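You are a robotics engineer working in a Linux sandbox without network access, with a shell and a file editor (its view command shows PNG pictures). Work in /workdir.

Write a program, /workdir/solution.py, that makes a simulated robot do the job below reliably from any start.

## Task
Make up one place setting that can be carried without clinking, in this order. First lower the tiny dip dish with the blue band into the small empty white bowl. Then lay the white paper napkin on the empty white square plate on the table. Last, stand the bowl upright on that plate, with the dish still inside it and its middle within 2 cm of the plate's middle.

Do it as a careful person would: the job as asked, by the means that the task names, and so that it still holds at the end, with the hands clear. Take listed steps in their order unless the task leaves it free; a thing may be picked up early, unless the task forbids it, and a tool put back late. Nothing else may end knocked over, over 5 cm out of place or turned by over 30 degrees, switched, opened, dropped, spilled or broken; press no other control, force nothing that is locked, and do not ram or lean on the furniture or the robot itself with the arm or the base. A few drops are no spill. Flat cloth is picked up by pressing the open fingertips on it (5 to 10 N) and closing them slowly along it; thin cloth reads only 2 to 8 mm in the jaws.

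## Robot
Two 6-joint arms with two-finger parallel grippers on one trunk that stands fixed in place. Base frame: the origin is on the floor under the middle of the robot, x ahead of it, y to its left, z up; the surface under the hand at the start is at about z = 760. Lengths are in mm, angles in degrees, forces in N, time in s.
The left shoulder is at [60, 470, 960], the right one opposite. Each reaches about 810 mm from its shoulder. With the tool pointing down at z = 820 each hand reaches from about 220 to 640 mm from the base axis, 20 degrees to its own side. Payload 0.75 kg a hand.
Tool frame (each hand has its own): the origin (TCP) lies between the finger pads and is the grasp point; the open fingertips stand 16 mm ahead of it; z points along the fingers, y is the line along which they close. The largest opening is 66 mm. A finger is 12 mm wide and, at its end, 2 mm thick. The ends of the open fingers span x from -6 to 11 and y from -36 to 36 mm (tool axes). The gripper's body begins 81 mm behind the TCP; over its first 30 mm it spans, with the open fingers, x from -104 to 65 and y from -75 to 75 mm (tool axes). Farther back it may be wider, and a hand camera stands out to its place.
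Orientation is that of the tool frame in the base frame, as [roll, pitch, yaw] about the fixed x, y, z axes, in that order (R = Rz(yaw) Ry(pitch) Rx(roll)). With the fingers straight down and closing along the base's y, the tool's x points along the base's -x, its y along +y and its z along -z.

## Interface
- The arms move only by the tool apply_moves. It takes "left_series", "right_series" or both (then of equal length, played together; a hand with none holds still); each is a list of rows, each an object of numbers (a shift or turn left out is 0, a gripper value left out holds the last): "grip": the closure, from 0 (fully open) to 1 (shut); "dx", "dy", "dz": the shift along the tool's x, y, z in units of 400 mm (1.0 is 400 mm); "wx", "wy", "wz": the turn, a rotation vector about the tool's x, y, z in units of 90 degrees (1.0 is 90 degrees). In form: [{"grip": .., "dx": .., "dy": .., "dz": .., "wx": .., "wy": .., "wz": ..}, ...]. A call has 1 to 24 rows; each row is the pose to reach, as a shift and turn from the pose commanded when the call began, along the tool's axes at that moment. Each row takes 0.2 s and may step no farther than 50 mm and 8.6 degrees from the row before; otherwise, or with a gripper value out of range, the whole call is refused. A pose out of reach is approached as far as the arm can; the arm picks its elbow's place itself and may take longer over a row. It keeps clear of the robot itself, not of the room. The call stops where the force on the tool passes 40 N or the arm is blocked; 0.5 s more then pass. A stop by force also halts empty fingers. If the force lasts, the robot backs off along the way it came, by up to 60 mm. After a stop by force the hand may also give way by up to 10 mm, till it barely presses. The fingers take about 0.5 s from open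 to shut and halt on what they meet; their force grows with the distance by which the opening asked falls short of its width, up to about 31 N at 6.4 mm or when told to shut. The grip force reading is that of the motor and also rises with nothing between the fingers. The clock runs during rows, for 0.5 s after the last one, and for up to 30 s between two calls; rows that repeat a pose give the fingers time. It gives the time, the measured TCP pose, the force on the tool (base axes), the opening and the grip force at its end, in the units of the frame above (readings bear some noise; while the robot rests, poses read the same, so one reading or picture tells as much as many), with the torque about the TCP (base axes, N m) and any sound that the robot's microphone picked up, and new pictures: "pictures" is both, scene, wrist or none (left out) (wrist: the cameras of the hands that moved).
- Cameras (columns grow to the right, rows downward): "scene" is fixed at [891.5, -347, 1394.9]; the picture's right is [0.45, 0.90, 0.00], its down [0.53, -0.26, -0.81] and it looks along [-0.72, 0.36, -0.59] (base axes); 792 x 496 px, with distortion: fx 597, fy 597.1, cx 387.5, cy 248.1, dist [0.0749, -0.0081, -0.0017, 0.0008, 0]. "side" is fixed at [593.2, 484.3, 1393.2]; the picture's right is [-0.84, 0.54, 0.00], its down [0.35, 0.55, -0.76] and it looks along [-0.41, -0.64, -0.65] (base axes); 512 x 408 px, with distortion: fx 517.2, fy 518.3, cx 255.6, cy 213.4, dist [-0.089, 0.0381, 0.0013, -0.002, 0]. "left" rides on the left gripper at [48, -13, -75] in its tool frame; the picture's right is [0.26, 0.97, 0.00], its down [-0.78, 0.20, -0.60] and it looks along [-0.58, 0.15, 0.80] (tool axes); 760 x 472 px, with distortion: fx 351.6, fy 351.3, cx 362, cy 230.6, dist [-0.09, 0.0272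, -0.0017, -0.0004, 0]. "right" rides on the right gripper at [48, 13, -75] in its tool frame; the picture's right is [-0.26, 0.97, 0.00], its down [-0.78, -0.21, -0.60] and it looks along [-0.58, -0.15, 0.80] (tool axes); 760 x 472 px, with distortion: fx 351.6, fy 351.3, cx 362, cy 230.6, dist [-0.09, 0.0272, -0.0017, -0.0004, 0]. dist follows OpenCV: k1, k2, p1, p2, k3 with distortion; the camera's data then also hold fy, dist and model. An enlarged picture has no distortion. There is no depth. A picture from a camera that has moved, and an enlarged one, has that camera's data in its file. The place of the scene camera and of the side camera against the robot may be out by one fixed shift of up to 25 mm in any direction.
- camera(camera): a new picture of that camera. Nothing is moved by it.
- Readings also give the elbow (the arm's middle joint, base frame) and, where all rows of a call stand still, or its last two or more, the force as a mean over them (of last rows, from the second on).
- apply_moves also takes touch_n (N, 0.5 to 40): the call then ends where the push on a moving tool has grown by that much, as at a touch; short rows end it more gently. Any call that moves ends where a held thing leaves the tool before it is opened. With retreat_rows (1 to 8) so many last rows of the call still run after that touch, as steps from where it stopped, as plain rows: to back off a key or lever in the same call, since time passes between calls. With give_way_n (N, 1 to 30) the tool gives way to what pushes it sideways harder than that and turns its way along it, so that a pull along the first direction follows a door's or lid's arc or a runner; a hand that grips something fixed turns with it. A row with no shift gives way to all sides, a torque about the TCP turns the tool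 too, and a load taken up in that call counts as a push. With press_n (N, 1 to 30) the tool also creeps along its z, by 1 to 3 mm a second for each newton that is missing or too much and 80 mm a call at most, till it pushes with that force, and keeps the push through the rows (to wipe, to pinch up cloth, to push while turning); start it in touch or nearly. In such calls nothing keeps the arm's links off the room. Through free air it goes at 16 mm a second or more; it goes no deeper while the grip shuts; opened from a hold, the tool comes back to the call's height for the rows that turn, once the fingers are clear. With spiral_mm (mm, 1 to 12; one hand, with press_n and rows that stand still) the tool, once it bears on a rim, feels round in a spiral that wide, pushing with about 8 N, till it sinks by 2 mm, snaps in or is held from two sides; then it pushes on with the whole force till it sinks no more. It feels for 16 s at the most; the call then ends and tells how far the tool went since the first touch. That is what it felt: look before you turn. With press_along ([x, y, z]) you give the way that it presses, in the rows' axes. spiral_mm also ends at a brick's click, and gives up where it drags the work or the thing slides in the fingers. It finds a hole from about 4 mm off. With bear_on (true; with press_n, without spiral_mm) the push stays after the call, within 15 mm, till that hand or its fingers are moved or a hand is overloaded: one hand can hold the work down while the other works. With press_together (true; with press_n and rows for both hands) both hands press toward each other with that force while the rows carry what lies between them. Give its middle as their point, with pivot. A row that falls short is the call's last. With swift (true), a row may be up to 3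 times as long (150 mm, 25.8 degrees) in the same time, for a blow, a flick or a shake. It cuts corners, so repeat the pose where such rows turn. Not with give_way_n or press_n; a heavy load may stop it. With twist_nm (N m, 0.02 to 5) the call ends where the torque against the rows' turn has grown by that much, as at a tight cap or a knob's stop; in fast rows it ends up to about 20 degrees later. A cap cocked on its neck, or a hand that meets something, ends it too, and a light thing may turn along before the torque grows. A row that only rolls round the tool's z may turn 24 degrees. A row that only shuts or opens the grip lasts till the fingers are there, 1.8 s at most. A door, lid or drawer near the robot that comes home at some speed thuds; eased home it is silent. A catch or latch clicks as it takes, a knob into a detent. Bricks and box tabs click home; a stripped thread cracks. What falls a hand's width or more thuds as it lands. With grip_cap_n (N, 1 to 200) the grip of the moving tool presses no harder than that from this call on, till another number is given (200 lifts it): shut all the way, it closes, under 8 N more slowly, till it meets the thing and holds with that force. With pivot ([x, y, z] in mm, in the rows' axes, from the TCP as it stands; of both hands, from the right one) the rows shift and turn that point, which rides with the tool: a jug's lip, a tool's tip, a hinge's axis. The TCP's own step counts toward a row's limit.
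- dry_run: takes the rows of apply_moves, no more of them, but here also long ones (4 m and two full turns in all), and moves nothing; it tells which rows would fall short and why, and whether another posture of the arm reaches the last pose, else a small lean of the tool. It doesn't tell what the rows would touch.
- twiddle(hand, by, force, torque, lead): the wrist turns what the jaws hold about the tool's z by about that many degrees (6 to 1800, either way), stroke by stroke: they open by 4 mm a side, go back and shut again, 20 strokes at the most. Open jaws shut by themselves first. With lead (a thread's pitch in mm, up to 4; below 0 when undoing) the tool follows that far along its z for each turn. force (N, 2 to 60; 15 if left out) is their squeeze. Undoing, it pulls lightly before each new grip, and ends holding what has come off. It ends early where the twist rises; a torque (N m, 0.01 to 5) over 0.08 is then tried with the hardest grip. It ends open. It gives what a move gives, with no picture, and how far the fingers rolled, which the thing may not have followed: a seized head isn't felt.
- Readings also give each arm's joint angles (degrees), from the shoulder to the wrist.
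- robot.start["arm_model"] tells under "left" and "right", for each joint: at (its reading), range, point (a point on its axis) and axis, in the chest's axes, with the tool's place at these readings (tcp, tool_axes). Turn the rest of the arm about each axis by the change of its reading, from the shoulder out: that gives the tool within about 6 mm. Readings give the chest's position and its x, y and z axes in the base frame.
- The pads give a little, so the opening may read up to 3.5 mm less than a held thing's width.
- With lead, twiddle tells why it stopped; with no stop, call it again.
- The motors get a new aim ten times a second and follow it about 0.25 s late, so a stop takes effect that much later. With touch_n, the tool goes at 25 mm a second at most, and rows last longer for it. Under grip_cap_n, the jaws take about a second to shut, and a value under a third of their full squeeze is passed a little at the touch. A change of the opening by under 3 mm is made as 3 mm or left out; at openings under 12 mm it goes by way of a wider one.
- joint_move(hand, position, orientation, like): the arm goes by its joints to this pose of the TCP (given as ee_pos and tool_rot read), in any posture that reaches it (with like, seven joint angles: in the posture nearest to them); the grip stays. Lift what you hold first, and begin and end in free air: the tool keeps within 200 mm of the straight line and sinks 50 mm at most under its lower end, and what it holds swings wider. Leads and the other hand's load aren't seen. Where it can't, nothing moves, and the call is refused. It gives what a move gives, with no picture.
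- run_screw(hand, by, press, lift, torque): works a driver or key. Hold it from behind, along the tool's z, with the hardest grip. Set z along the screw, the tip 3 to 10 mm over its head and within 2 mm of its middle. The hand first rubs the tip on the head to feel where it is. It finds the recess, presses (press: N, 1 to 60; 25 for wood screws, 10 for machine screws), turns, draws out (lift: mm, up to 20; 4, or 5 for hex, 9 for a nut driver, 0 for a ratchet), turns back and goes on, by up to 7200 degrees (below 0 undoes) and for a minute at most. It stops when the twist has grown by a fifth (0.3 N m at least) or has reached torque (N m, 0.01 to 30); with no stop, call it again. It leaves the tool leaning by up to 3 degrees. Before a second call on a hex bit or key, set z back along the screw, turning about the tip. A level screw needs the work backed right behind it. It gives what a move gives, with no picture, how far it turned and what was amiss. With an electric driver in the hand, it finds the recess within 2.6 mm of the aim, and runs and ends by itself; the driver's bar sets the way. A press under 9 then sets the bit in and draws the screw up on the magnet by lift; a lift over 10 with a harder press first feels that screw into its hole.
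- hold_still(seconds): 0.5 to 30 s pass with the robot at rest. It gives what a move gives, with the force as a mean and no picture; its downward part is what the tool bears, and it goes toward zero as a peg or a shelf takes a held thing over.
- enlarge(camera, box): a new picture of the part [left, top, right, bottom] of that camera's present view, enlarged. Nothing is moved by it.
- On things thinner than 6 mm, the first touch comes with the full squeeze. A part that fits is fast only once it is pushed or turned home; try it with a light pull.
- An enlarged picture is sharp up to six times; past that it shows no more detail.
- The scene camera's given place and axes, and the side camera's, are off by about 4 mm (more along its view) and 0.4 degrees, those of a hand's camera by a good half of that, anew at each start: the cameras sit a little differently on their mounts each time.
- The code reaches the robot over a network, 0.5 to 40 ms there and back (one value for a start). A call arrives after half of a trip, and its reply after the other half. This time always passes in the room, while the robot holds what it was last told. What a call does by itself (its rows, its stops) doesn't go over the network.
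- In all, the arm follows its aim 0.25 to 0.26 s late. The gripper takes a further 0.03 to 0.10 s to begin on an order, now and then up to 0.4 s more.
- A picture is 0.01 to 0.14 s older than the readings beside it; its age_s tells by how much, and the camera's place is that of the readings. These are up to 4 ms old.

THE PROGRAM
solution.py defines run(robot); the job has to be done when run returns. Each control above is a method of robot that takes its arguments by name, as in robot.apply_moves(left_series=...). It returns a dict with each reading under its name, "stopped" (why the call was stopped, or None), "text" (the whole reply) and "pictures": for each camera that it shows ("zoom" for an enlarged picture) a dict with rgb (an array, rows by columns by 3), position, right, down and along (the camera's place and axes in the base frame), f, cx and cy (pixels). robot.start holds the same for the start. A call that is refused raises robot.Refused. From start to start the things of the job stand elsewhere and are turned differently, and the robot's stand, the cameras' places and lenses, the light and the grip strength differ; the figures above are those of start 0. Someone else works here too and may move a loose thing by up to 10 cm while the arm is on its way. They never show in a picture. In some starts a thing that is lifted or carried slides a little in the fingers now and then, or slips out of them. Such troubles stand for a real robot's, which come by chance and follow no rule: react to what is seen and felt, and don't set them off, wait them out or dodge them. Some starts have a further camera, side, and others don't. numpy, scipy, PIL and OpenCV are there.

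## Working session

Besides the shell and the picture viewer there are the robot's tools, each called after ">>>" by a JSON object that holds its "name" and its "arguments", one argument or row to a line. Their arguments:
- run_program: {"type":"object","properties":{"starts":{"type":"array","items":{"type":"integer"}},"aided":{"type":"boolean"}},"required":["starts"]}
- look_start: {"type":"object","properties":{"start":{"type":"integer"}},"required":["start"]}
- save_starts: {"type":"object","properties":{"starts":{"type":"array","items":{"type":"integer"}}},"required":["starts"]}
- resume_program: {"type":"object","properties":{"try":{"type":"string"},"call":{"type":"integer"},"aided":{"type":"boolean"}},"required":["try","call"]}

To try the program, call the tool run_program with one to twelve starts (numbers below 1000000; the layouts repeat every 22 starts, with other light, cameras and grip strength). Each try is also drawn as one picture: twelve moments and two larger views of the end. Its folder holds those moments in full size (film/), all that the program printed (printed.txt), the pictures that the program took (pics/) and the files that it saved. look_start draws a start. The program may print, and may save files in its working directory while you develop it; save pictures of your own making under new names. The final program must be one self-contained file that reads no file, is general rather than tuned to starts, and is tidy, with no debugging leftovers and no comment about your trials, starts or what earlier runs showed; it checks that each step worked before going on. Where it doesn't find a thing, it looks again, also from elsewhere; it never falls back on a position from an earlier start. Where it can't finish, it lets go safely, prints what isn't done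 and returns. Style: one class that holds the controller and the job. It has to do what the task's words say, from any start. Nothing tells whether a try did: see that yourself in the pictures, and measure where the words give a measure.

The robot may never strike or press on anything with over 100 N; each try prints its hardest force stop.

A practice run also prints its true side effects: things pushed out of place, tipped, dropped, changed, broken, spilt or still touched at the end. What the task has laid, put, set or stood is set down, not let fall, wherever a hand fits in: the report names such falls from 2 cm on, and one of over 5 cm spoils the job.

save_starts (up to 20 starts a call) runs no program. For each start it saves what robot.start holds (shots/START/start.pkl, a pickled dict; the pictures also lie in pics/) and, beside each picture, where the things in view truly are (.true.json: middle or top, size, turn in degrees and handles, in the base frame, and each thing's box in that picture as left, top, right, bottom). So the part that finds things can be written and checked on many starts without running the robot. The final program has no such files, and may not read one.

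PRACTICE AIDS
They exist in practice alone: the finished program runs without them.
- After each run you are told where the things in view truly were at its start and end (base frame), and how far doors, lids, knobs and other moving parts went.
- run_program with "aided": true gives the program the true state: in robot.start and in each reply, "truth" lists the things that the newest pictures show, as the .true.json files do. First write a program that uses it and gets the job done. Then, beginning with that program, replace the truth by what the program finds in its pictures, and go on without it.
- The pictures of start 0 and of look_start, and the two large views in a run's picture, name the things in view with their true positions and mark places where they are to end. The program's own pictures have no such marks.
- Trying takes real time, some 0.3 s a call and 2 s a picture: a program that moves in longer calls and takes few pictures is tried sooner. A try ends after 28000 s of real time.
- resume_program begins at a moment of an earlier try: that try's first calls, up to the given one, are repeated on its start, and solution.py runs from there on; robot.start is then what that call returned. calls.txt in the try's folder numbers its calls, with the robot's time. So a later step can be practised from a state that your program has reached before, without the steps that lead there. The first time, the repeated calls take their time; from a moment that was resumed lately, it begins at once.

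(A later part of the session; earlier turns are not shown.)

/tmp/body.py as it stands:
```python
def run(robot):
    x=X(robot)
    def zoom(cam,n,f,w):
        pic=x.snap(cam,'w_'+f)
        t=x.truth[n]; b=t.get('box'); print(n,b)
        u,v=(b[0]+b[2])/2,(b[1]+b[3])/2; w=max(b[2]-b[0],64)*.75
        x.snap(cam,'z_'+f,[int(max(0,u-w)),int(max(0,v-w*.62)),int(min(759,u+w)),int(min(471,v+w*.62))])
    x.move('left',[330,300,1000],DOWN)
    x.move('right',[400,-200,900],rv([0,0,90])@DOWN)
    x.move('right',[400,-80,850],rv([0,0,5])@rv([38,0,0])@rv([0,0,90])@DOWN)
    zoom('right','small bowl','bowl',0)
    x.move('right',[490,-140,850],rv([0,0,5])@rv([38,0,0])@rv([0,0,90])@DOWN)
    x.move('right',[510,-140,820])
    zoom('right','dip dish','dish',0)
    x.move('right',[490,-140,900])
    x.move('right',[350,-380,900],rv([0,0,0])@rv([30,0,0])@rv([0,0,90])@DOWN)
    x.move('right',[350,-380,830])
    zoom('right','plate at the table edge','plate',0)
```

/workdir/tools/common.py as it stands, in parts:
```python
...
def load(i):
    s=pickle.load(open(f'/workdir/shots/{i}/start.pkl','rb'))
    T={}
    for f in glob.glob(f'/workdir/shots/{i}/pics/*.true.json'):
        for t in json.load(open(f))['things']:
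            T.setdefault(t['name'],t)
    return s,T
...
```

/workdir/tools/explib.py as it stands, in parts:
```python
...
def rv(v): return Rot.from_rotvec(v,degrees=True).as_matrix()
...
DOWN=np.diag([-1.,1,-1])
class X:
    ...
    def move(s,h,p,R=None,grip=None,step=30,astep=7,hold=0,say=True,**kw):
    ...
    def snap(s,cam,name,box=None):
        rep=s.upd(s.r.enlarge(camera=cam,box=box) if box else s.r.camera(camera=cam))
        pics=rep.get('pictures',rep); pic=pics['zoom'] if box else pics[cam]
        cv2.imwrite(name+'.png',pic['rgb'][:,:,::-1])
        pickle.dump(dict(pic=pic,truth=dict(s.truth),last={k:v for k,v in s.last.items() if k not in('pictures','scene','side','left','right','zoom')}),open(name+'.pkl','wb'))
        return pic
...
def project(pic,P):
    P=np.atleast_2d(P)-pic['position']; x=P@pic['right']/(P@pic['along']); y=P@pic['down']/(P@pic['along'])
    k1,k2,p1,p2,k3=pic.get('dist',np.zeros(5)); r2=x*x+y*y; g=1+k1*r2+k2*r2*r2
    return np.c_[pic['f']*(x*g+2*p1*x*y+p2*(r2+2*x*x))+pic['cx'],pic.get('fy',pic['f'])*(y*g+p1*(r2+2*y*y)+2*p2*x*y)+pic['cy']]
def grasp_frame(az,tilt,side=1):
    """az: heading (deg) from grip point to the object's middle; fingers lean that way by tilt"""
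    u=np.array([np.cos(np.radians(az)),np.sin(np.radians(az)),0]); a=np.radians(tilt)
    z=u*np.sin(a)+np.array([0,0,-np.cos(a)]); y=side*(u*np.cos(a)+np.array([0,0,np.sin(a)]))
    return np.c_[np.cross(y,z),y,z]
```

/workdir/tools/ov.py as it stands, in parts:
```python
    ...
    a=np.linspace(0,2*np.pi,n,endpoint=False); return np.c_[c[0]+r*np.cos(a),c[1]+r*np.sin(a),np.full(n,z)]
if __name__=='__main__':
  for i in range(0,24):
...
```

>>> {"name": "run_program", "arguments": {
  "starts": [0],
  "aided": true
}}

```text
start 0: the program crashed; ended at 7 s after 4 calls; force stops 0; side effects: none; picture: runs/004_start0/film.png
truly, at the start (base frame, mm): dip dish middle [514.0, 39.0, 775.0], turned -154.0 degrees; small bowl middle [364.0, 113.0, 788.0], turned -164.0 degrees; paper napkin middle [390.0, -340.0, 761.0], its own corners [[329.0, -305.0, 760.0], [349.0, -397.0, 760.0], [445.0, -379.0, 760.0], [427.0, -286.0, 761.0]], 100% lying open; plate at the table edge middle [335.0, -156.0, 770.0], turned 84.0 degrees; wrapper roller handle middle [259.0, 270.0, 817.0], turned to -0.0 degrees (shut 0.0, open 30.0); dough disc middle [412.0, 328.0, 765.0]; wrapper roller middle [241.0, 394.0, 780.0], turned to 0.0 degrees (shut 0.0, open 360.0); dough disc middle [347.0, 405.0, 765.0]
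truly, at the end (base frame, mm): dip dish middle [514.0, 39.0, 775.0], turned -154.0 degrees; small bowl middle [364.0, 113.0, 788.0], turned -164.0 degrees; paper napkin middle [390.0, -340.0, 761.0], its own corners [[329.0, -305.0, 760.0], [349.0, -397.0, 760.0], [445.0, -379.0, 760.0], [427.0, -286.0, 761.0]], 100% lying open; plate at the table edge middle [335.0, -156.0, 770.0], turned 84.0 degrees; wrapper roller handle middle [259.0, 270.0, 817.0], turned to -0.0 degrees (shut 0.0, open 30.0); dough disc middle [412.0, 328.0, 765.0]; wrapper roller middle [241.0, 394.0, 780.0], turned to 0.0 degrees (shut 0.0, open 360.0); dough disc middle [347.0, 405.0, 765.0]; wrapper roller swivel middle [226.0, 529.0, 781.0], turned to 0.0 degrees (shut 0.0, open 360.0); dough piece middle [552.0, 471.0, 772.0]; dough piece middle [566.0, 497.0, 773.0]; dough piece middle [622.0, 426.0, 772.0]; flour bowl middle [727.0, 133.0, 790.0], turned -90.0 degrees; dough piece middle [608.0, 483.0, 771.0]; dough piece middle [629.0, 462.0, 771.0]; dough piece middle [654.0, 434.0, 771.0]
truly, parts that move: wrapper roller handle turns from 0 (shut) to 30 (open) degrees: -0 at the start, -0 to -0 on the way, -0 at the end; wrapper roller turns from 0 (shut) to 360 (open) degrees: 0 at the start, 0 to 0 on the way, 0 at the end; wrapper roller swivel turns from 0 (shut) to 360 (open) degrees: 0 at the start, 0 to 0 on the way, 0 at the end
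t=1.8 left at [330.4 297.  996.8] err [ 0.4 -3.  -3.2] rot err [ 0.   0.6 -0.2] F [12.9 -8.3  4.2] w 66.1 gf 0.0
t=4.9 right at [ 400.5 -196.6  906.3] err [0.5 3.4 6.3] rot err [ 0.6 -0.5 -0.3] F [0.9 2.5 6.3] w 66.1 gf 0.0
t=6.6 right at [400.4 -78.3 857.8] err [0.4 1.7 7.8] rot err [ 0.3 -0.5  0.6] F [3.6 3.3 3.9] w 66.1 gf 0.0
small bowl None
Traceback (most recent call last):
  File "solution.py", line 70, in run
    zoom('right','small bowl','bowl',0)
    ~~~~^^^^^^^^^^^^^^^^^^^^^^^^^^^^^^^
  File "solution.py", line 65, in zoom
    u,v=(b[0]+b[2])/2,(b[1]+b[3])/2; w=max(b[2]-b[0],64)*.75
         ~^^^
TypeError: 'NoneType' object is not subscriptable
```

```bash
cd /workdir; python3 - <<'E'
s=open('/tmp/body.py').read()
s=s.replace("t=x.truth[n]; b=t.get('box'); print(n,b)\n        u,v=(b[0]+b[2])/2,(b[1]+b[3])/2; w=max(b[2]-b[0],64)*.75","t=x.truth[n]; c=np.array(t['centre']); u,v=project(pic,c)[0]; w=45+t['size'][0]*.6*352/np.linalg.norm(c-pic['position'])")
s=s.replace("w*.62","w*.7")
open('/tmp/body.py','w').write(s)
E
cat tools/explib.py /tmp/body.py > solution.py
```

```text
(no output)
```

>>> {"name": "run_program", "arguments": {
  "starts": [0],
  "aided": true
}}

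```text
start 0: the program ran to its end; ended at 14 s after 14 calls; force stops 0; side effects: none; picture: runs/005_start0/film.png
truly, at the start (base frame, mm): dip dish middle [514.0, 39.0, 775.0], turned -154.0 degrees; small bowl middle [364.0, 113.0, 788.0], turned -164.0 degrees; paper napkin middle [390.0, -340.0, 761.0], its own corners [[329.0, -305.0, 760.0], [349.0, -397.0, 760.0], [445.0, -379.0, 760.0], [427.0, -286.0, 761.0]], 100% lying open; plate at the table edge middle [335.0, -156.0, 770.0], turned 84.0 degrees; wrapper roller handle middle [259.0, 270.0, 817.0], turned to -0.0 degrees (shut 0.0, open 30.0); dough disc middle [412.0, 328.0, 765.0]; wrapper roller middle [241.0, 394.0, 780.0], turned to 0.0 degrees (shut 0.0, open 360.0); dough disc middle [347.0, 405.0, 765.0]
truly, at the end (base frame, mm): dip dish middle [514.0, 39.0, 775.0], turned -154.0 degrees; small bowl middle [364.0, 113.0, 788.0], turned -164.0 degrees; paper napkin middle [390.0, -340.0, 761.0], its own corners [[329.0, -305.0, 760.0], [349.0, -397.0, 760.0], [445.0, -379.0, 760.0], [427.0, -286.0, 761.0]], 100% lying open; plate at the table edge middle [335.0, -156.0, 770.0], turned 84.0 degrees; wrapper roller handle middle [259.0, 270.0, 817.0], turned to -0.0 degrees (shut 0.0, open 30.0); dough disc middle [412.0, 328.0, 765.0]; wrapper roller middle [241.0, 394.0, 780.0], turned to 0.0 degrees (shut 0.0, open 360.0); dough disc middle [347.0, 405.0, 765.0]; teaspoon middle [500.0, -580.0, 767.0], turned -10.0 degrees; chopsticks middle [460.0, -660.0, 764.0], turned -2.0 degrees; wrapper roller swivel middle [226.0, 529.0, 781.0], turned to 0.0 degrees (shut 0.0, open 360.0); dough piece middle [552.0, 471.0, 772.0]; dough piece middle [566.0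, 497.0, 773.0]; dough piece middle [622.0, 426.0, 772.0]; dough piece middle [608.0, 483.0, 771.0]; dough piece middle [629.0, 462.0, 771.0]
truly, parts that move: wrapper roller handle turns from 0 (shut) to 30 (open) degrees: -0 at the start, -0 to -0 on the way, -0 at the end; wrapper roller turns from 0 (shut) to 360 (open) degrees: 0 at the start, 0 to 0 on the way, 0 at the end; wrapper roller swivel turns from 0 (shut) to 360 (open) degrees: 0 at the start, 0 to 0 on the way, 0 at the end
t=1.8 left at [330.6 296.9 996.7] err [ 0.6 -3.1 -3.3] rot err [ 0.3  0.7 -0.2] F [13.  -8.3  4.3] w 66.1 gf 0.0
t=4.9 right at [ 400.5 -196.6  906.3] err [0.5 3.4 6.3] rot err [ 0.6 -0.5 -0.3] F [0.9 2.5 6.3] w 66.1 gf 0.0
t=6.6 right at [400.5 -78.3 857.8] err [0.5 1.7 7.8] rot err [ 0.3 -0.5  0.6] F [2.6 1.8 5.3] w 66.1 gf 0.0
t=8.0 right at [ 487.3 -137.7  854.1] err [-2.7  2.3  4.1] rot err [ 0.5  0.1 -0.2] F [-14.9  -6.    2.4] w 66.1 gf 0.1
t=8.9 right at [ 507.4 -138.4  823.4] err [-2.6  1.6  3.4] rot err [ 0.3  0.2 -0.1] F [-15.3  -4.9   3.4] w 66.1 gf 0.0
t=10.1 right at [ 490.4 -140.9  886.7] err [  0.4  -0.9 -13.3] rot err [ 0.   1.2 -0.1] F [16.3  7.3 -4.9] w 66.1 gf 0.0
t=12.6 right at [ 353.7 -376.2  897.1] err [ 3.7  3.8 -2.9] rot err [ 1.1  0.8 -0.1] F [12.6  1.5 -5. ] w 66.1 gf 0.1
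t=13.7 right at [ 352.4 -377.2  836.4] err [2.4 2.8 6.4] rot err [ 1.  -0.5 -0. ] F [ 2.4 -1.   5.4] w 66.1 gf 0.1
```

```bash
cd /workdir/runs/005_start0; python3 -c "
import cv2,numpy as np,pickle
a=[cv2.imread(n+'.png') for n in ('z_bowl','z_dish','z_plate')]; print([i.shape for i in a])
print({k:v for k,v in pickle.load(open('z_bowl.pkl','rb'))['pic'].items() if k!='rgb'})
a=[cv2.resize(i[::-1,::-1],None,fx=1,fy=1) for i in a]
h=max(i.shape[0] for i in a); a=[np.pad(i,((0,h-i.shape[0]),(0,0),(0,0))) for i in a]
cv2.imwrite('/workdir/view/a.png',np.vstack([np.hstack(a[:2]),np.hstack([a[2],a[2]*0])]))"
```

```text
[(473, 760, 3), (473, 760, 3), (473, 760, 3)]
{'position': array([ 395.7, -162.5,  887.1]), 'right': array([-0.9826,  0.1096,  0.1499]), 'down': array([0.1735, 0.2546, 0.9513]), 'along': array([ 0.0661,  0.9608, -0.2692]), 'f': 943.4, 'cx': 224.4, 'cy': 333.4, 'age_s': 0.036}
```

View /workdir/view/a.png

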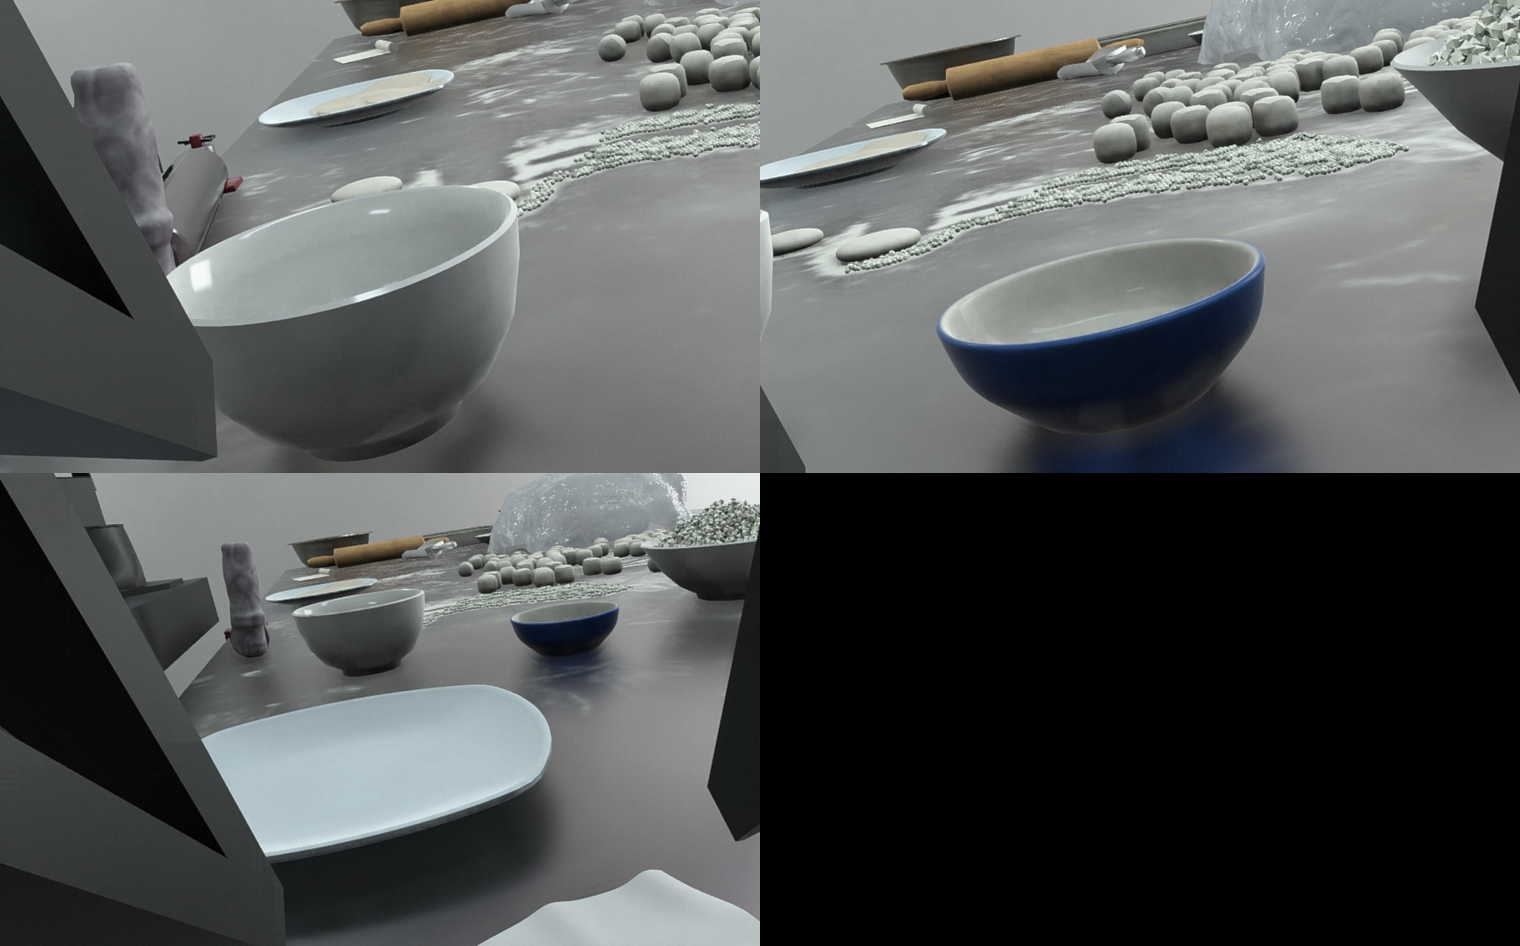

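```bash
cd /workdir/runs/005_start0; cat > /tmp/prof.py <<'E'
import sys; sys.path.insert(0,'/workdir/tools')
from explib import *
from scipy.optimize import least_squares
def rays(pic,uv,off):
    uv=np.array(uv,float)-off; uv=np.array([759,472])-uv
    d=pic['along']+np.outer((uv[:,0]-pic['cx'])/pic['f'],pic['right'])+np.outer((uv[:,1]-pic['cy'])/pic['f'],pic['down'])
    return d
def go(name,c,R,H,rim,sil,off):
    pic=pickle.load(open(name+'.pkl','rb'))['pic']; d=rays(pic,rim,off); s=rays(pic,sil,off)
    def res(p):
        D=d@rv([p[3],p[4],0]).T; o=pic['position']+p[:3]; t=(760+H-o[2])/D[:,2]; P=o+D*t[:,None]
        return np.r_[np.hypot(P[:,0]-c[0],P[:,1]-c[1])-R,p[:3]*1e-3]
    f=least_squares(res,np.zeros(5)); p=f.x; print(name,p,np.abs(f.fun).max())
    D=s@rv([p[3],p[4],0]).T; o=pic['position']+p[:3]
    for h in np.arange(H,-1,-3):
        t=(760+h-o[2])/D[:,2]; P=o+D*t[:,None]; r=np.hypot(P[:,0]-c[0],P[:,1]-c[1]); print('%d:%.1f'%(h,r.min()),end='  ')
    print()
go('z_bowl',(364,113),53.3,57,[(519,212),(510,195),(470,185),(430,186),(350,199),(280,217),(220,241),(175,268),(195,326),(250,326),(300,318),(360,303),(420,281),(470,255),(505,229)],[(519,230),(518,260),(517,290),(510,325),(501,344),(492,360),(481,375),(470,388),(458,402),(458,415),(440,432),(400,450),(218,415),(260,440),(300,450)],(0,0))
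go('z_dish',(514,39),42,29,[(937,328),(945,312),(980,291),(1040,267),(1110,248),(1180,238),(1230,239),(1258,248),(1266,264),(1245,288),(1200,311),(1140,331),(1080,344),(1020,351),(965,349)],[(1266,275),(1263,305),(1255,330),(1240,358),(1215,385),(1180,412),(940,345),(955,370),(975,392),(1005,412),(1040,426)],(760,0))
E
python3 /tmp/prof.py
```

```text
z_bowl [15.4  8.7  6.8  3.4  2.4] 1.2734831846699848
57:57.4  54:54.3  51:52.7  48:52.8  45:52.0  42:50.6  39:50.6  36:49.8  33:48.4  30:48.3  27:46.5  24:44.7  21:42.2  18:39.9  15:37.0  12:33.7  9:30.6  6:27.1  3:24.6  0:21.2  
z_dish [13.9  4.4  4.8  4.1  1.9] 0.8163816317698362
29:43.5  26:41.1  23:41.2  20:39.9  17:38.7  14:36.8  11:35.5  8:32.4  5:29.5  2:25.3  
```

```bash
cd /workdir; cat > /tmp/body.py <<'E'
SH={'left':np.array([60,470.]),'right':np.array([60,-470.])}
def run(robot):
    x=X(robot); k=[0]
    P='plate at the table edge'
    x.move('left',[300,400,1000],DOWN,say=False); x.move('right',[300,-400,1000],DOWN,say=False)
    x.snap('scene','scene'); 
    def shots(h,n,top,r,tilt,side):
        c=np.array(x.truth[n]['centre']); c[2]=top
        d=c[:2]-SH[h]; az=np.degrees(np.arctan2(d[1],d[0])); u=np.r_[d/np.linalg.norm(d),0]
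        R=grasp_frame(az,tilt,side)
        for off,g in ((np.array([-25,0,120.]),0),(None,.5),(30,.5)):
            if off is None: p=c-u*r+[0,0,80]
            elif np.isscalar(off): p=c-u*r+[0,0,off+8]
            else: p=c-R@off
            if g==0: x.move(h,[*x.cmd[h][0][:2],930],say=False)
            x.move(h,p,R,grip=g); x.snap(h,'%02d_%s_%s'%(k[0],h,n.split()[-1] if n!=P else 'plate')); k[0]+=1
    def near(n): return min(SH,key=lambda h:np.linalg.norm(SH[h]-x.truth[n]['centre'][:2]))
    for n,top,r,tilt in(('dip dish',790,41,22),('small bowl',817,52,10),(P,780,0,5),('paper napkin',762,0,0)):
        h=near(n)
        shots(h,n,top,r,tilt,1)
        if n in('dip dish','small bowl'): shots(h,n,top,r,tilt,-1)
        x.move(h,[*x.cmd[h][0][:2],930],say=False)
        x.move(h,[300,400 if h=='left' else -400,1000],DOWN,say=False)
E
cat tools/explib.py /tmp/body.py > solution.py
```

```text
(no output)
```

>>> {"name": "run_program", "arguments": {
  "starts": [0,1,2,6],
  "aided": true
}}

```text
start 0: the program ran to its end; ended at 57 s after 55 calls; force stops 0; side effects: none; picture: runs/006_start0/film.png
truly, at the start (base frame, mm): dip dish middle [514.0, 39.0, 775.0], turned -154.0 degrees; small bowl middle [364.0, 113.0, 788.0], turned -164.0 degrees; paper napkin middle [390.0, -340.0, 761.0], its own corners [[329.0, -305.0, 760.0], [349.0, -397.0, 760.0], [445.0, -379.0, 760.0], [427.0, -286.0, 761.0]], 100% lying open; plate at the table edge middle [335.0, -156.0, 770.0], turned 84.0 degrees; wrapper roller handle middle [259.0, 270.0, 817.0], turned to -0.0 degrees (shut 0.0, open 30.0); dough disc middle [412.0, 328.0, 765.0]; wrapper roller middle [241.0, 394.0, 780.0], turned to 0.0 degrees (shut 0.0, open 360.0);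 dough disc middle [347.0, 405.0, 765.0]
truly, at the end (base frame, mm): dip dish middle [590.0, 50.0, 775.0], turned -151.0 degrees; small bowl middle [364.0, 113.0, 788.0], turned -164.0 degrees; paper napkin middle [390.0, -340.0, 761.0], its own corners [[329.0, -305.0, 760.0], [349.0, -397.0, 760.0], [445.0, -379.0, 760.0], [427.0, -286.0, 761.0]], 100% lying open; plate at the table edge middle [335.0, -156.0, 770.0], turned 84.0 degrees; flour bowl middle [727.0, 133.0, 790.0], turned -90.0 degrees; dough disc middle [412.0, 328.0, 765.0]; teaspoon middle [500.0, -580.0, 767.0], turned -10.0 degrees; chopsticks middle [460.0, -660.0, 764.0], turned -2.0 degrees; dough piece middle [552.0, 471.0, 772.0]; wrapper roller handle middle [259.0, 270.0, 817.0], turned to -0.0 degrees (shut 0.0, open 30.0); dough disc middle [347.0, 405.0, 765.0]
truly, parts that move: wrapper roller handle turns from 0 (shut) to 30 (open) degrees: -0 at the start, -0 to -0 on the way, -0 at the end; wrapper roller turns from 0 (shut) to 360 (open) degrees: 0 at the start, 0 to 0 on the way, 0 at the end; wrapper roller swivel turns from 0 (shut) to 360 (open) degrees: 0 at the start, 0 to 0 on the way, 0 at the end
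t=10.4 left at [496.6  91.5 904. ] err [-2.   3.4  2.7] rot err [-0.1 -0.   0.5] F [-15.9  13.7  -1.6] w 66.1 gf 0.0
t=11.3 left at [485.5  67.5 877.6] err [1.2 0.3 7.6] rot err [-0.5 -0.2 -0.1] F [ 3.5 -2.   5.3] w 32.9 gf 0.0
t=12.3 left at [485.5  65.3 836.8] err [ 1.2 -1.9  8.8] rot err [-0.6 -0.3 -0.1] F [ 4.1 -3.1  6.3] w 32.9 gf 0.1
t=17.4 left at [501.6  61.8 919.1] err [-20.8   4.5  17.8] rot err [-25.8  22.2  84.3] F [-13.4  11.8  -0.9] w 66.1 gf 0.0
t=18.4 left at [489.7  61.7 883.3] err [-51.6 -12.3  13.3] rot err [-25.5  21.9  84.2] F [ 7.5 -5.8  3.8] w 32.9 gf 0.1
t=19.3 left at [487.1  44.6 844.1] err [-54.2 -29.4  16.1] rot err [-24.9  21.9  84.4] F [-15.7  15.3   1.3] w 32.9 gf 0.1
t=23.7 left at [501.9  77.3 867.3] err [132.4 -67.8 -67.9] rot err [ 11.5 -22.4 -76.1] F [-12.2  11.4   2.6] w 66.1 gf 0.0
t=25.0 left at [507.4  84.9 858.5] err [177.1 -67.7 -38.5] rot err [ 11.9 -23.1 -75.5] F [-0.1 -1.2  5.2] w 32.9 gf 0.0
t=25.9 left at [520.1  82.8 816.5] err [189.8 -69.8 -38.5] rot err [ 12.2 -22.4 -75.2] F [-16.1  13.1   2.5] w 32.9 gf 0.0
t=33.3 left at [457.5  81.4 857.8] err [126.  -31.3 -77.4] rot err [ 12.6 -21.1 -76.2] F [ 15.9 -15.6  -3. ] w 66.1 gf 0.1
t=34.2 left at [505.9  85.2 855.8] err [175.6 -67.4 -41.2] rot err [ 12.3 -22.6 -75.3] F [-16.6  14.6   0. ] w 32.9 gf 0.0
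t=35.2 left at [521.6  83.6 816. ] err [191.3 -69.  -39. ] rot err [ 12.  -22.2 -75.6] F [-16.1  12.9   3.2] w 32.9 gf 0.2
t=41.5 right at [ 306.5 -151.2  902.2] err [-2.8 -3.8  2.7] rot err [ 0.5 -0.  -0.1] F [ -7.6 -10.7  -1.1] w 66.1 gf 0.0
t=42.5 right at [ 332.2 -156.7  865.4] err [-2.8 -0.7  5.4] rot err [ 0.  -0.1 -0.1] F [-5.1 -5.9  3.9] w 32.9 gf 0.1
t=43.5 right at [ 336.5 -153.3  826. ] err [1.5 2.7 8. ] rot err [ 0.4 -0.5 -0.2] F [1.9 3.2 6.1] w 32.9 gf 0.1
t=50.8 right at [ 377.6 -317.9  884. ] err [-3.2 -1.2  2. ] rot err [0.5 0.2 0.3] F [-10.   -5.7   1.6] w 66.1 gf 0.0
t=51.7 right at [ 391.9 -335.5  847.8] err [1.9 4.5 5.8] rot err [ 0.9 -0.5  0.1] F [3.3 1.4 6.2] w 32.9 gf 0.0
t=52.7 right at [ 392.6 -336.5  805.6] err [2.6 3.5 5.6] rot err [ 0.8 -0.6  0.1] F [2.6 1.  6.1] w 32.9 gf 0.2

start 1: the program ran to its end; ended at 58 s after 55 calls; force stops 1, the hardest at 40 N; side effects: none; picture: runs/006_start1/film.png
truly, at the start (base frame, mm): dip dish middle [662.0, -168.0, 775.0], turned 108.0 degrees; small bowl middle [433.0, 80.0, 788.0], turned 146.0 degrees; paper napkin middle [440.0, -390.0, 761.0], its own corners [[379.0, -355.0, 760.0], [399.0, -447.0, 760.0], [495.0, -429.0, 760.0], [477.0, -336.0, 761.0]], 100% lying open; plate at the table edge middle [420.0, -200.0, 770.0], turned -90.0 degrees; wrapper roller handle middle [309.0, 220.0, 817.0], turned to -0.0 degrees (shut 0.0, open 30.0); dough disc middle [462.0, 278.0, 765.0]; wrapper roller middle [291.0, 344.0, 780.0], turned to 0.0 degrees (shut 0.0, open 360.0); dough disc middle [397.0, 355.0, 765.0]
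truly, at the end (base frame, mm): dip dish middle [683.0, -156.0, 775.0], turned 60.0 degrees; small bowl middle [433.0, 80.0, 788.0], turned 146.0 degrees; paper napkin middle [440.0, -390.0, 761.0], its own corners [[379.0, -355.0, 760.0], [399.0, -447.0, 760.0], [495.0, -429.0, 760.0], [477.0, -336.0, 761.0]], 100% lying open; plate at the table edge middle [512.0, -213.0, 770.0], turned -114.0 degrees; wrapper roller handle middle [309.0, 220.0, 817.0], turned to -0.0 degrees (shut 0.0, open 30.0); wrapper roller middle [291.0, 344.0, 780.0], turned to 0.0 degrees (shut 0.0, open 360.0); dough disc middle [462.0, 278.0, 765.0]; dough disc middle [397.0, 355.0, 765.0]; chopsticks middle [510.0, -710.0, 764.0], turned -2.0 degrees; teaspoon middle [550.0, -630.0, 767.0], turned -10.0 degrees
truly, parts that move: wrapper roller handle turns from 0 (shut) to 30 (open) degrees: -0 at the start, -0 to -0 on the way, -0 at the end; wrapper roller turns from 0 (shut) to 360 (open) degrees: 0 at the start, 0 to 0 on the way, 0 at the end; wrapper roller swivel turns from 0 (shut) to 360 (open) degrees: 0 at the start, 0 to 0 on the way, 0 at the end
2] F [ 3.6  2.4 -6.4] w 66.1 gf 0.0
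t=17.5 right at [ 621.3 -213.7  855.8] err [ -4.1 -27.3 -14.2] rot err [-28.8 -13.3  85.9] F [26.2 12.  -3. ] w 32.9 gf 0.0
t=18.5 right at [ 642.3 -219.9  842.4] err [ 16.9 -33.5  14.4] rot err [-29.3 -15.5  85.5] F [-21.   -8.5   1.7] w 32.9 gf 0.0
t=26.2 left at [435.2 115.8 938.7] err [-1.5  3.5  3.5] rot err [-0.1  0.   0.6] F [-15.4  14.8  -3.3] w 66.1 gf 0.0
t=27.1 left at [397.1 117.  885.8] err [  0.   -0.6 -11.2] rot err [ 0.9  1.1 -0. ] F [ 14.7 -15.   -2.1] w 32.9 gf 0.1
t=28.1 left at [399.2 114.3 862.8] err [ 2.1 -3.3  7.8] rot err [-0.7 -0.4 -0. ] F [ 4.  -2.8  6.8] w 32.9 gf 0.2
t=33.3 left at [395.8  98.1 936.3] err [-4.7 20.3  1.1] rot err [-11.4  11.1  90.9] F [-14.6  15.8  -3.9] w 66.1 gf 0.1
t=34.2 left at [359.2  84.  898.7] err [-37.9 -33.6   1.7] rot err [-11.4  10.6  90.7] F [ 7.  -8.6  2.8] w 32.9 gf 0.1
t=35.2 left at [360.6  72.7 865.6] err [-36.5 -44.9  10.6] rot err [-12.4  10.7  90.7] F [ 3.2 -3.8  5.7] w 32.9 gf 0.0
t=40.6 right at [ 619.7 -203.1  862.9] err [223.1 -16.8 -36.6] rot err [ 26.2   2.1 -97. ] F [6.6 3.8 4.5] w 66.1 gf 0.1
t=41.6 right at [ 617.2 -210.3  819.7] err [197.2 -10.3 -40.3] rot err [ 26.3   1.8 -96.7] F [2.4 1.3 4.7] w 32.9 gf 0.1
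t=42.6 right at [ 626.8 -202.4  778. ] err [206.8  -2.4 -40. ] rot err [ 25.7   2.1 -97.1] F [-20.4 -10.8   7. ] w 32.9 gf 0.0
t=49.3 right at [ 437.9 -146.3  831. ] err [  3.1 219.2 -51. ] rot err [ 23.9  -5.7 -60.9] F [3.6 3.8 4.5] w 66.1 gf 0.1
t=50.2 right at [ 434.7 -148.9  792. ] err [ -5.3 241.1 -50. ] rot err [ 24.5  -5.8 -61.5] F [ 2.1  1.1 10.1] w 32.9 gf 0.0
STOP stopped in row 2 (right hand): the force on the tool passed its limit at 40 N (the readings are from after the stop); the commanded pose is now the measured one
t: 51.7
left_ee_pos: [194.2, 41.9, 974.5]
left_tool_rot: [-178.9, -11.3, -69.2]
left_wrist_force: [-2.9, 8.4, -4.1]
left_wrist_torque: [-0.3, -0.09, 0.0]
left_grip_width: 32.9
left_gripper_force: 0.0
left_joint angles: [73.5, 11.5, 0.0, 92.2, -2.1, 65.0, -175.0]
left_elbow: [94.0, 356.9, 1241.9]
right_ee_pos: [454.6, -131.2, 781.6]
right_tool_rot: [-177.4, -27.4, 39.0]
right_wrist_force: [3.9, 2.4, 2.6]
right_wrist_torque: [-0.29, 0.37, -0.08]
right_grip_width: 32.9
right_gripper_force: 0.1
right_joint angles: [39.8, 34.5, 0.0, 101.3, 7.7, 16.9, 173.4]
right_elbow: [227.9, -330.0, 1174.0]
righ
t=51.7 right at [ 454.6 -131.2  781.6] err [ 14.6 258.8 -18.4] rot err [ 28.   -7.1 -61. ] F [3.9 2.4 2.6] w 32.9 gf 0.1

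start 2: the program ran to its end; ended at 65 s after 55 calls; force stops 0; side effects: none; picture: runs/006_start2/film.png
truly, at the start (base frame, mm): dip dish middle [556.0, 144.0, 775.0], turned -7.0 degrees; small bowl middle [355.0, 161.0, 788.0], turned 150.0 degrees; paper napkin middle [440.0, -240.0, 761.0], its own corners [[379.0, -205.0, 760.0], [399.0, -297.0, 760.0], [495.0, -279.0, 760.0], [477.0, -186.0, 761.0]], 100% lying open; plate at the table edge middle [398.0, -68.0, 770.0], turned -171.0 degrees; wrapper roller handle middle [308.0, 370.0, 817.0], turned to -0.0 degrees (shut 0.0, open 30.0); dough disc middle [462.0, 428.0, 765.0]; wrapper roller middle [291.0, 494.0, 780.0], turned to 0.0 degrees (shut 0.0, open 360.0); dough disc middle [397.0, 505.0, 765.0]
truly, at the end (base frame, mm): dip dish middle [556.0, 144.0, 775.0], turned -7.0 degrees; small bowl middle [355.0, 161.0, 788.0], turned 150.0 degrees; paper napkin middle [440.0, -240.0, 761.0], its own corners [[379.0, -205.0, 760.0], [399.0, -297.0, 760.0], [495.0, -279.0, 760.0], [477.0, -186.0, 761.0]], 100% lying open; plate at the table edge middle [398.0, -68.0, 770.0], turned -171.0 degrees; wrapper roller handle middle [308.0, 370.0, 817.0], turned to -0.0 degrees (shut 0.0, open 30.0); wrapper roller middle [291.0, 494.0, 780.0], turned to 0.0 degrees (shut 0.0, open 360.0); dough disc middle [397.0, 505.0, 765.0]; dough disc middle [462.0, 428.0, 765.0]; wrapper roller swivel middle [276.0, 629.0, 781.0], turned to 0.0 degrees (shut 0.0, open 360.0); chopsticks middle [510.0, -560.0, 764.0], turned -2.0 degrees; teaspoon middle [550.0, -480.0, 767.0], turned -10.0 degrees; dough piece middle [602.0, 571.0, 772.0]
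truly, parts that move: wrapper roller handle turns from 0 (shut) to 30 (open) degrees: -0 at the start, -0 to -0 on the way, -0 at the end; wrapper roller turns from 0 (shut) to 360 (open) degrees: 0 at the start, 0 to 0 on the way, 0 at the end; wrapper roller swivel turns from 0 (shut) to 360 (open) degrees: 0 at the start, 0 to 0 on the way, 0 at the end
t=9.8 left at [530.1 191.  903.6] err [-2.1  1.4  2.3] rot err [-0.1 -0.2  0.2] F [-17.    8.8  -1.9] w 66.0 gf 0.1
t=10.8 left at [524.4 166.9 878.2] err [2.7 0.4 8.2] rot err [-0.2 -0.5  0. ] F [ 3.1 -1.1  6.1] w 33.0 gf 0.2
t=11.8 left at [525.1 165.9 836.6] err [ 3.4 -0.6  8.6] rot err [-0.2 -0.6 -0.1] F [ 2.4 -1.5  5.8] w 33.0 gf 0.1
t=19.5 left at [505.6 148.8 897.1] err [ 0.9  1.  -4.2] rot err [0.6 0.6 0. ] F [ 5.6 -3.7  0.5] w 66.0 gf 0.0
t=20.4 left at [522.1 163.3 878.1] err [ 0.4 -3.2  8.1] rot err [-0.3 -0.8  0. ] F [ 2.8 -2.9  6.8] w 33.0 gf 0.1
t=21.4 left at [523.2 162.7 835.7] err [ 1.5 -3.8  7.7] rot err [-0.3 -0.8  0. ] F [ 2.5 -3.2  5.7] w 33.0 gf 0.0
t=31.1 left at [358.5 196.6 938.2] err [-0.2  3.3  3. ] rot err [-0.1 -0.5  0.5] F [-10.1   9.9  -3.6] w 66.0 gf 0.0
t=32.1 left at [321.  198.9 892.5] err [ 1.9  0.3 -4.5] rot err [1.1 0.8 0. ] F [ 11.8 -10.5  -1.9] w 33.0 gf 0.1
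t=33.1 left at [322.2 197.1 862.5] err [ 3.1 -1.5  7.5] rot err [-0.3 -0.6 -0.1] F [ 2.1 -1.3  7.6] w 33.0 gf 0.0
t=40.5 left at [322.7 161.8 937.6] err [0.2 3.  2.4] rot err [ 0.1 -0.5 -0.6] F [-7.6  9.  -1.2] w 66.0 gf 0.0
t=41.5 left at [319.3 197.  893.3] err [ 0.2 -1.6 -3.7] rot err [ 1.3  0.5 -0.2] F [  9.5 -12.6  -2.3] w 33.0 gf 0.0
t=42.4 left at [321.  195.6 862.8] err [ 1.9 -3.   7.8] rot err [-0.1 -0.8 -0.2] F [ 1.1 -2.7  7.3] w 33.0 gf 0.0
t=49.8 right at [369.6 -62.8 903.3] err [-2.5 -2.9  3.8] rot err [ 0.4 -0.2  0.1] F [-12.9 -17.   -3. ] w 66.0 gf 0.1
t=50.7 right at [394.9 -69.6 864.4] err [-3.1 -1.6  4.4] rot err [-0.1 -0.  -0. ] F [-14.3 -16.4   0.7] w 33.0 gf 0.1
t=51.7 right at [399.  -65.3 828.8] err [ 1.   2.7 10.8] rot err [ 0.7 -0.7 -0. ] F [2.1 4.9 5.3] w 33.0 gf 0.0
t=59.4 right at [ 424.8 -220.9  885.4] err [-2.3 -2.3  3.4] rot err [0.7 0.1 0.3] F [-14.  -10.8  -1.3] w 66.0 gf 0.0
t=60.4 right at [ 441.8 -236.3  850.2] err [1.8 3.7 8.2] rot err [ 0.8 -0.6 -0.1] F [2.8 2.6 6.6] w 33.0 gf 0.2
t=61.4 right at [ 442.8 -236.2  807.7] err [2.8 3.8 7.7] rot err [ 0.8 -0.6 -0.1] F [3.7 2.6 5.9] w 33.0 gf 0.1

start 6: the program ran to its end; ended at 63 s after 55 calls; force stops 0; side effects: none; picture: runs/006_start6/film.png
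truly, at the start (base frame, mm): dip dish middle [568.0, -110.0, 775.0], turned -129.0 degrees; small bowl middle [422.0, 139.0, 788.0], turned -149.0 degrees; paper napkin middle [390.0, -340.0, 761.0], its own corners [[329.0, -305.0, 760.0], [349.0, -397.0, 760.0], [445.0, -379.0, 760.0], [427.0, -286.0, 761.0]], 100% lying open; plate at the table edge middle [340.0, -160.0, 770.0], turned -71.0 degrees; wrapper roller handle middle [259.0, 270.0, 817.0], turned to -0.0 degrees (shut 0.0, open 30.0); dough disc middle [412.0, 328.0, 765.0]; wrapper roller middle [241.0, 394.0, 780.0], turned to 0.0 degrees (shut 0.0, open 360.0); dough disc middle [347.0, 405.0, 765.0]; dumpling middle [705.0, -334.0, 774.0]; flour bowl middle [727.0, 133.0, 790.0], turned -90.0 degrees
truly, at the end (base frame, mm): dip dish middle [568.0, -110.0, 775.0], turned -129.0 degrees; small bowl middle [422.0, 139.0, 788.0], turned -149.0 degrees; paper napkin middle [390.0, -340.0, 761.0], its own corners [[329.0, -305.0, 760.0], [349.0, -397.0, 760.0], [445.0, -379.0, 760.0], [427.0, -286.0, 761.0]], 100% lying open; plate at the table edge middle [340.0, -160.0, 770.0], turned -71.0 degrees; wrapper roller handle middle [259.0, 270.0, 817.0], turned to -0.0 degrees (shut 0.0, open 30.0); dough disc middle [412.0, 328.0, 765.0]; wrapper roller middle [241.0, 394.0, 780.0], turned to 0.0 degrees (shut 0.0, open 360.0); dough disc middle [347.0, 405.0, 765.0]; teaspoon middle [500.0, -580.0, 767.0], turned -10.0 degrees; chopsticks middle [460.0, -660.0, 764.0], turned -2.0 degrees; wrapper roller swivel middle [226.0, 529.0, 781.0], turned to 0.0 degrees (shut 0.0, open 360.0)
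truly, parts that move: wrapper roller handle turns from 0 (shut) to 30 (open) degrees: -0 at the start, -0 to -0 on the way, -0 at the end; wrapper roller turns from 0 (shut) to 360 (open) degrees: 0 at the start, 0 to 0 on the way, 0 at the end; wrapper roller swivel turns from 0 (shut) to 360 (open) degrees: 0 at the start, 0 to 0 on the way, 0 at the end
t=9.0 right at [ 515.2 -117.9  904.7] err [-1.7 -2.3  3.4] rot err [0.2 0.1 0.2] F [-17.5 -13.6  -2.4] w 66.0 gf 0.0
t=10.0 right at [ 535.8 -131.2  879.8] err [1.3 2.5 9.8] rot err [ 0.5 -0.3  0.2] F [2.5 4.4 6.2] w 32.9 gf 0.0
t=11.1 right at [ 536.6 -130.9  838. ] err [ 2.1  2.8 10. ] rot err [ 0.6 -0.3  0.1] F [2.9 3.5 6.1] w 32.9 gf 0.1
t=18.7 right at [ 544.8 -154.   895.6] err [-1.   2.4 -5.7] rot err [-0.   0.6 -0.1] F [12.6  8.7  1.2] w 66.0 gf 0.1
t=19.7 right at [ 537.6 -133.4  880.1] err [ 3.1  0.3 10.1] rot err [ 0.3 -0.5 -0. ] F [4.5 2.3 6.6] w 32.9 gf 0.0
t=20.8 right at [ 537.7 -132.2  837.4] err [3.2 1.5 9.4] rot err [ 0.3 -0.6 -0. ] F [5.  2.2 6. ] w 32.9 gf 0.1
t=32.1 left at [422.7 173.7 939.1] err [-0.8  2.2  3.9] rot err [-0.3 -0.2  0.4] F [-11.3   9.5  -3.2] w 66.0 gf 0.0
t=33.1 left at [384.2 175.1 889.2] err [ 0.6  1.  -7.8] rot err [ 0.6  0.9 -0.2] F [ 12.5 -10.4  -2.5] w 32.9 gf 0.0
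t=34.1 left at [385.6 172.2 863.7] err [ 2.  -1.9  8.7] rot err [-0.8 -0.5 -0.2] F [ 2.2 -1.2  5.6] w 32.9 gf 0.1
t=39.4 left at [383.7 153.  936.3] err [-6.1 18.4  1.1] rot err [-12.4  10.   90.3] F [-1.4  2.5  2.9] w 66.0 gf 0.0
t=40.4 left at [348.5 135.5 903.3] err [-35.1 -38.6   6.3] rot err [-12.6   9.7  90.1] F [ 1.8 -1.8  5.9] w 32.9 gf 0.0
t=41.5 left at [348.7 125.4 863.2] err [-34.9 -48.7   8.2] rot err [-12.5   9.6  90.2] F [ 2.5 -1.9  6.2] w 32.9 gf 0.1
t=47.4 right at [ 315.  -152.9  901.8] err [ 0.6 -1.9  2.3] rot err [ 0.4 -0.2  0.2] F [ -9.5 -13.4  -1.3] w 66.0 gf 0.1
t=48.4 right at [ 341.2 -158.3  867.4] err [1.2 1.7 7.4] rot err [ 0.5 -0.8  0.1] F [-0.9 -0.6  5.2] w 32.9 gf 0.1
t=49.4 right at [ 343.8 -155.9  826.7] err [3.8 4.1 8.7] rot err [ 0.8 -0.9 -0. ] F [2.4 3.4 7. ] w 32.9 gf 0.1
t=56.8 right at [ 377.  -318.2  885.1] err [-3.8 -1.5  3.1] rot err [ 0.4 -0.1 -0. ] F [-12.4  -7.6   0.7] w 66.0 gf 0.1
t=57.9 right at [ 392.4 -336.3  849.6] err [2.4 3.7 7.6] rot err [ 0.9 -0.8 -0. ] F [3.1 2.3 6.3] w 32.9 gf 0.1
t=58.9 right at [ 393.6 -335.9  807.9] err [3.6 4.1 7.9] rot err [ 0.8 -0.7 -0.1] F [3.5 0.6 7. ] w 32.9 gf 0.1
```

```bash
cd /workdir; cat > tools/mont.py <<'E'
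import sys,cv2,numpy as np
def mont(ims,cols,w,out='/workdir/view/a.png',names=None):
    ims=[cv2.resize(i,(w,int(w*i.shape[0]/i.shape[1])),interpolation=cv2.INTER_AREA) for i in ims]
    if names:
        for i,n in zip(ims,names): cv2.putText(i,n,(4,14),0,.45,(0,255,255),1)
    h=max(i.shape[0] for i in ims); ims=[np.pad(i,((0,h-i.shape[0]),(0,0),(0,0))) for i in ims]
    while len(ims)%cols: ims.append(ims[0]*0)
    cv2.imwrite(out,np.vstack([np.hstack(ims[j:j+cols]) for j in range(0,len(ims),cols)]))
if __name__=='__main__':
    fs=sys.argv[3:]; mont([cv2.imread(f) for f in fs],int(sys.argv[1]),int(sys.argv[2]),names=[f.split('/')[-1][:-4] for f in fs])
E
python3 tools/mont.py 3 500 $(ls runs/006_start2/[01]*.png | grep -v -E '/(03|04|05)_')
```

```text
(no output)
```

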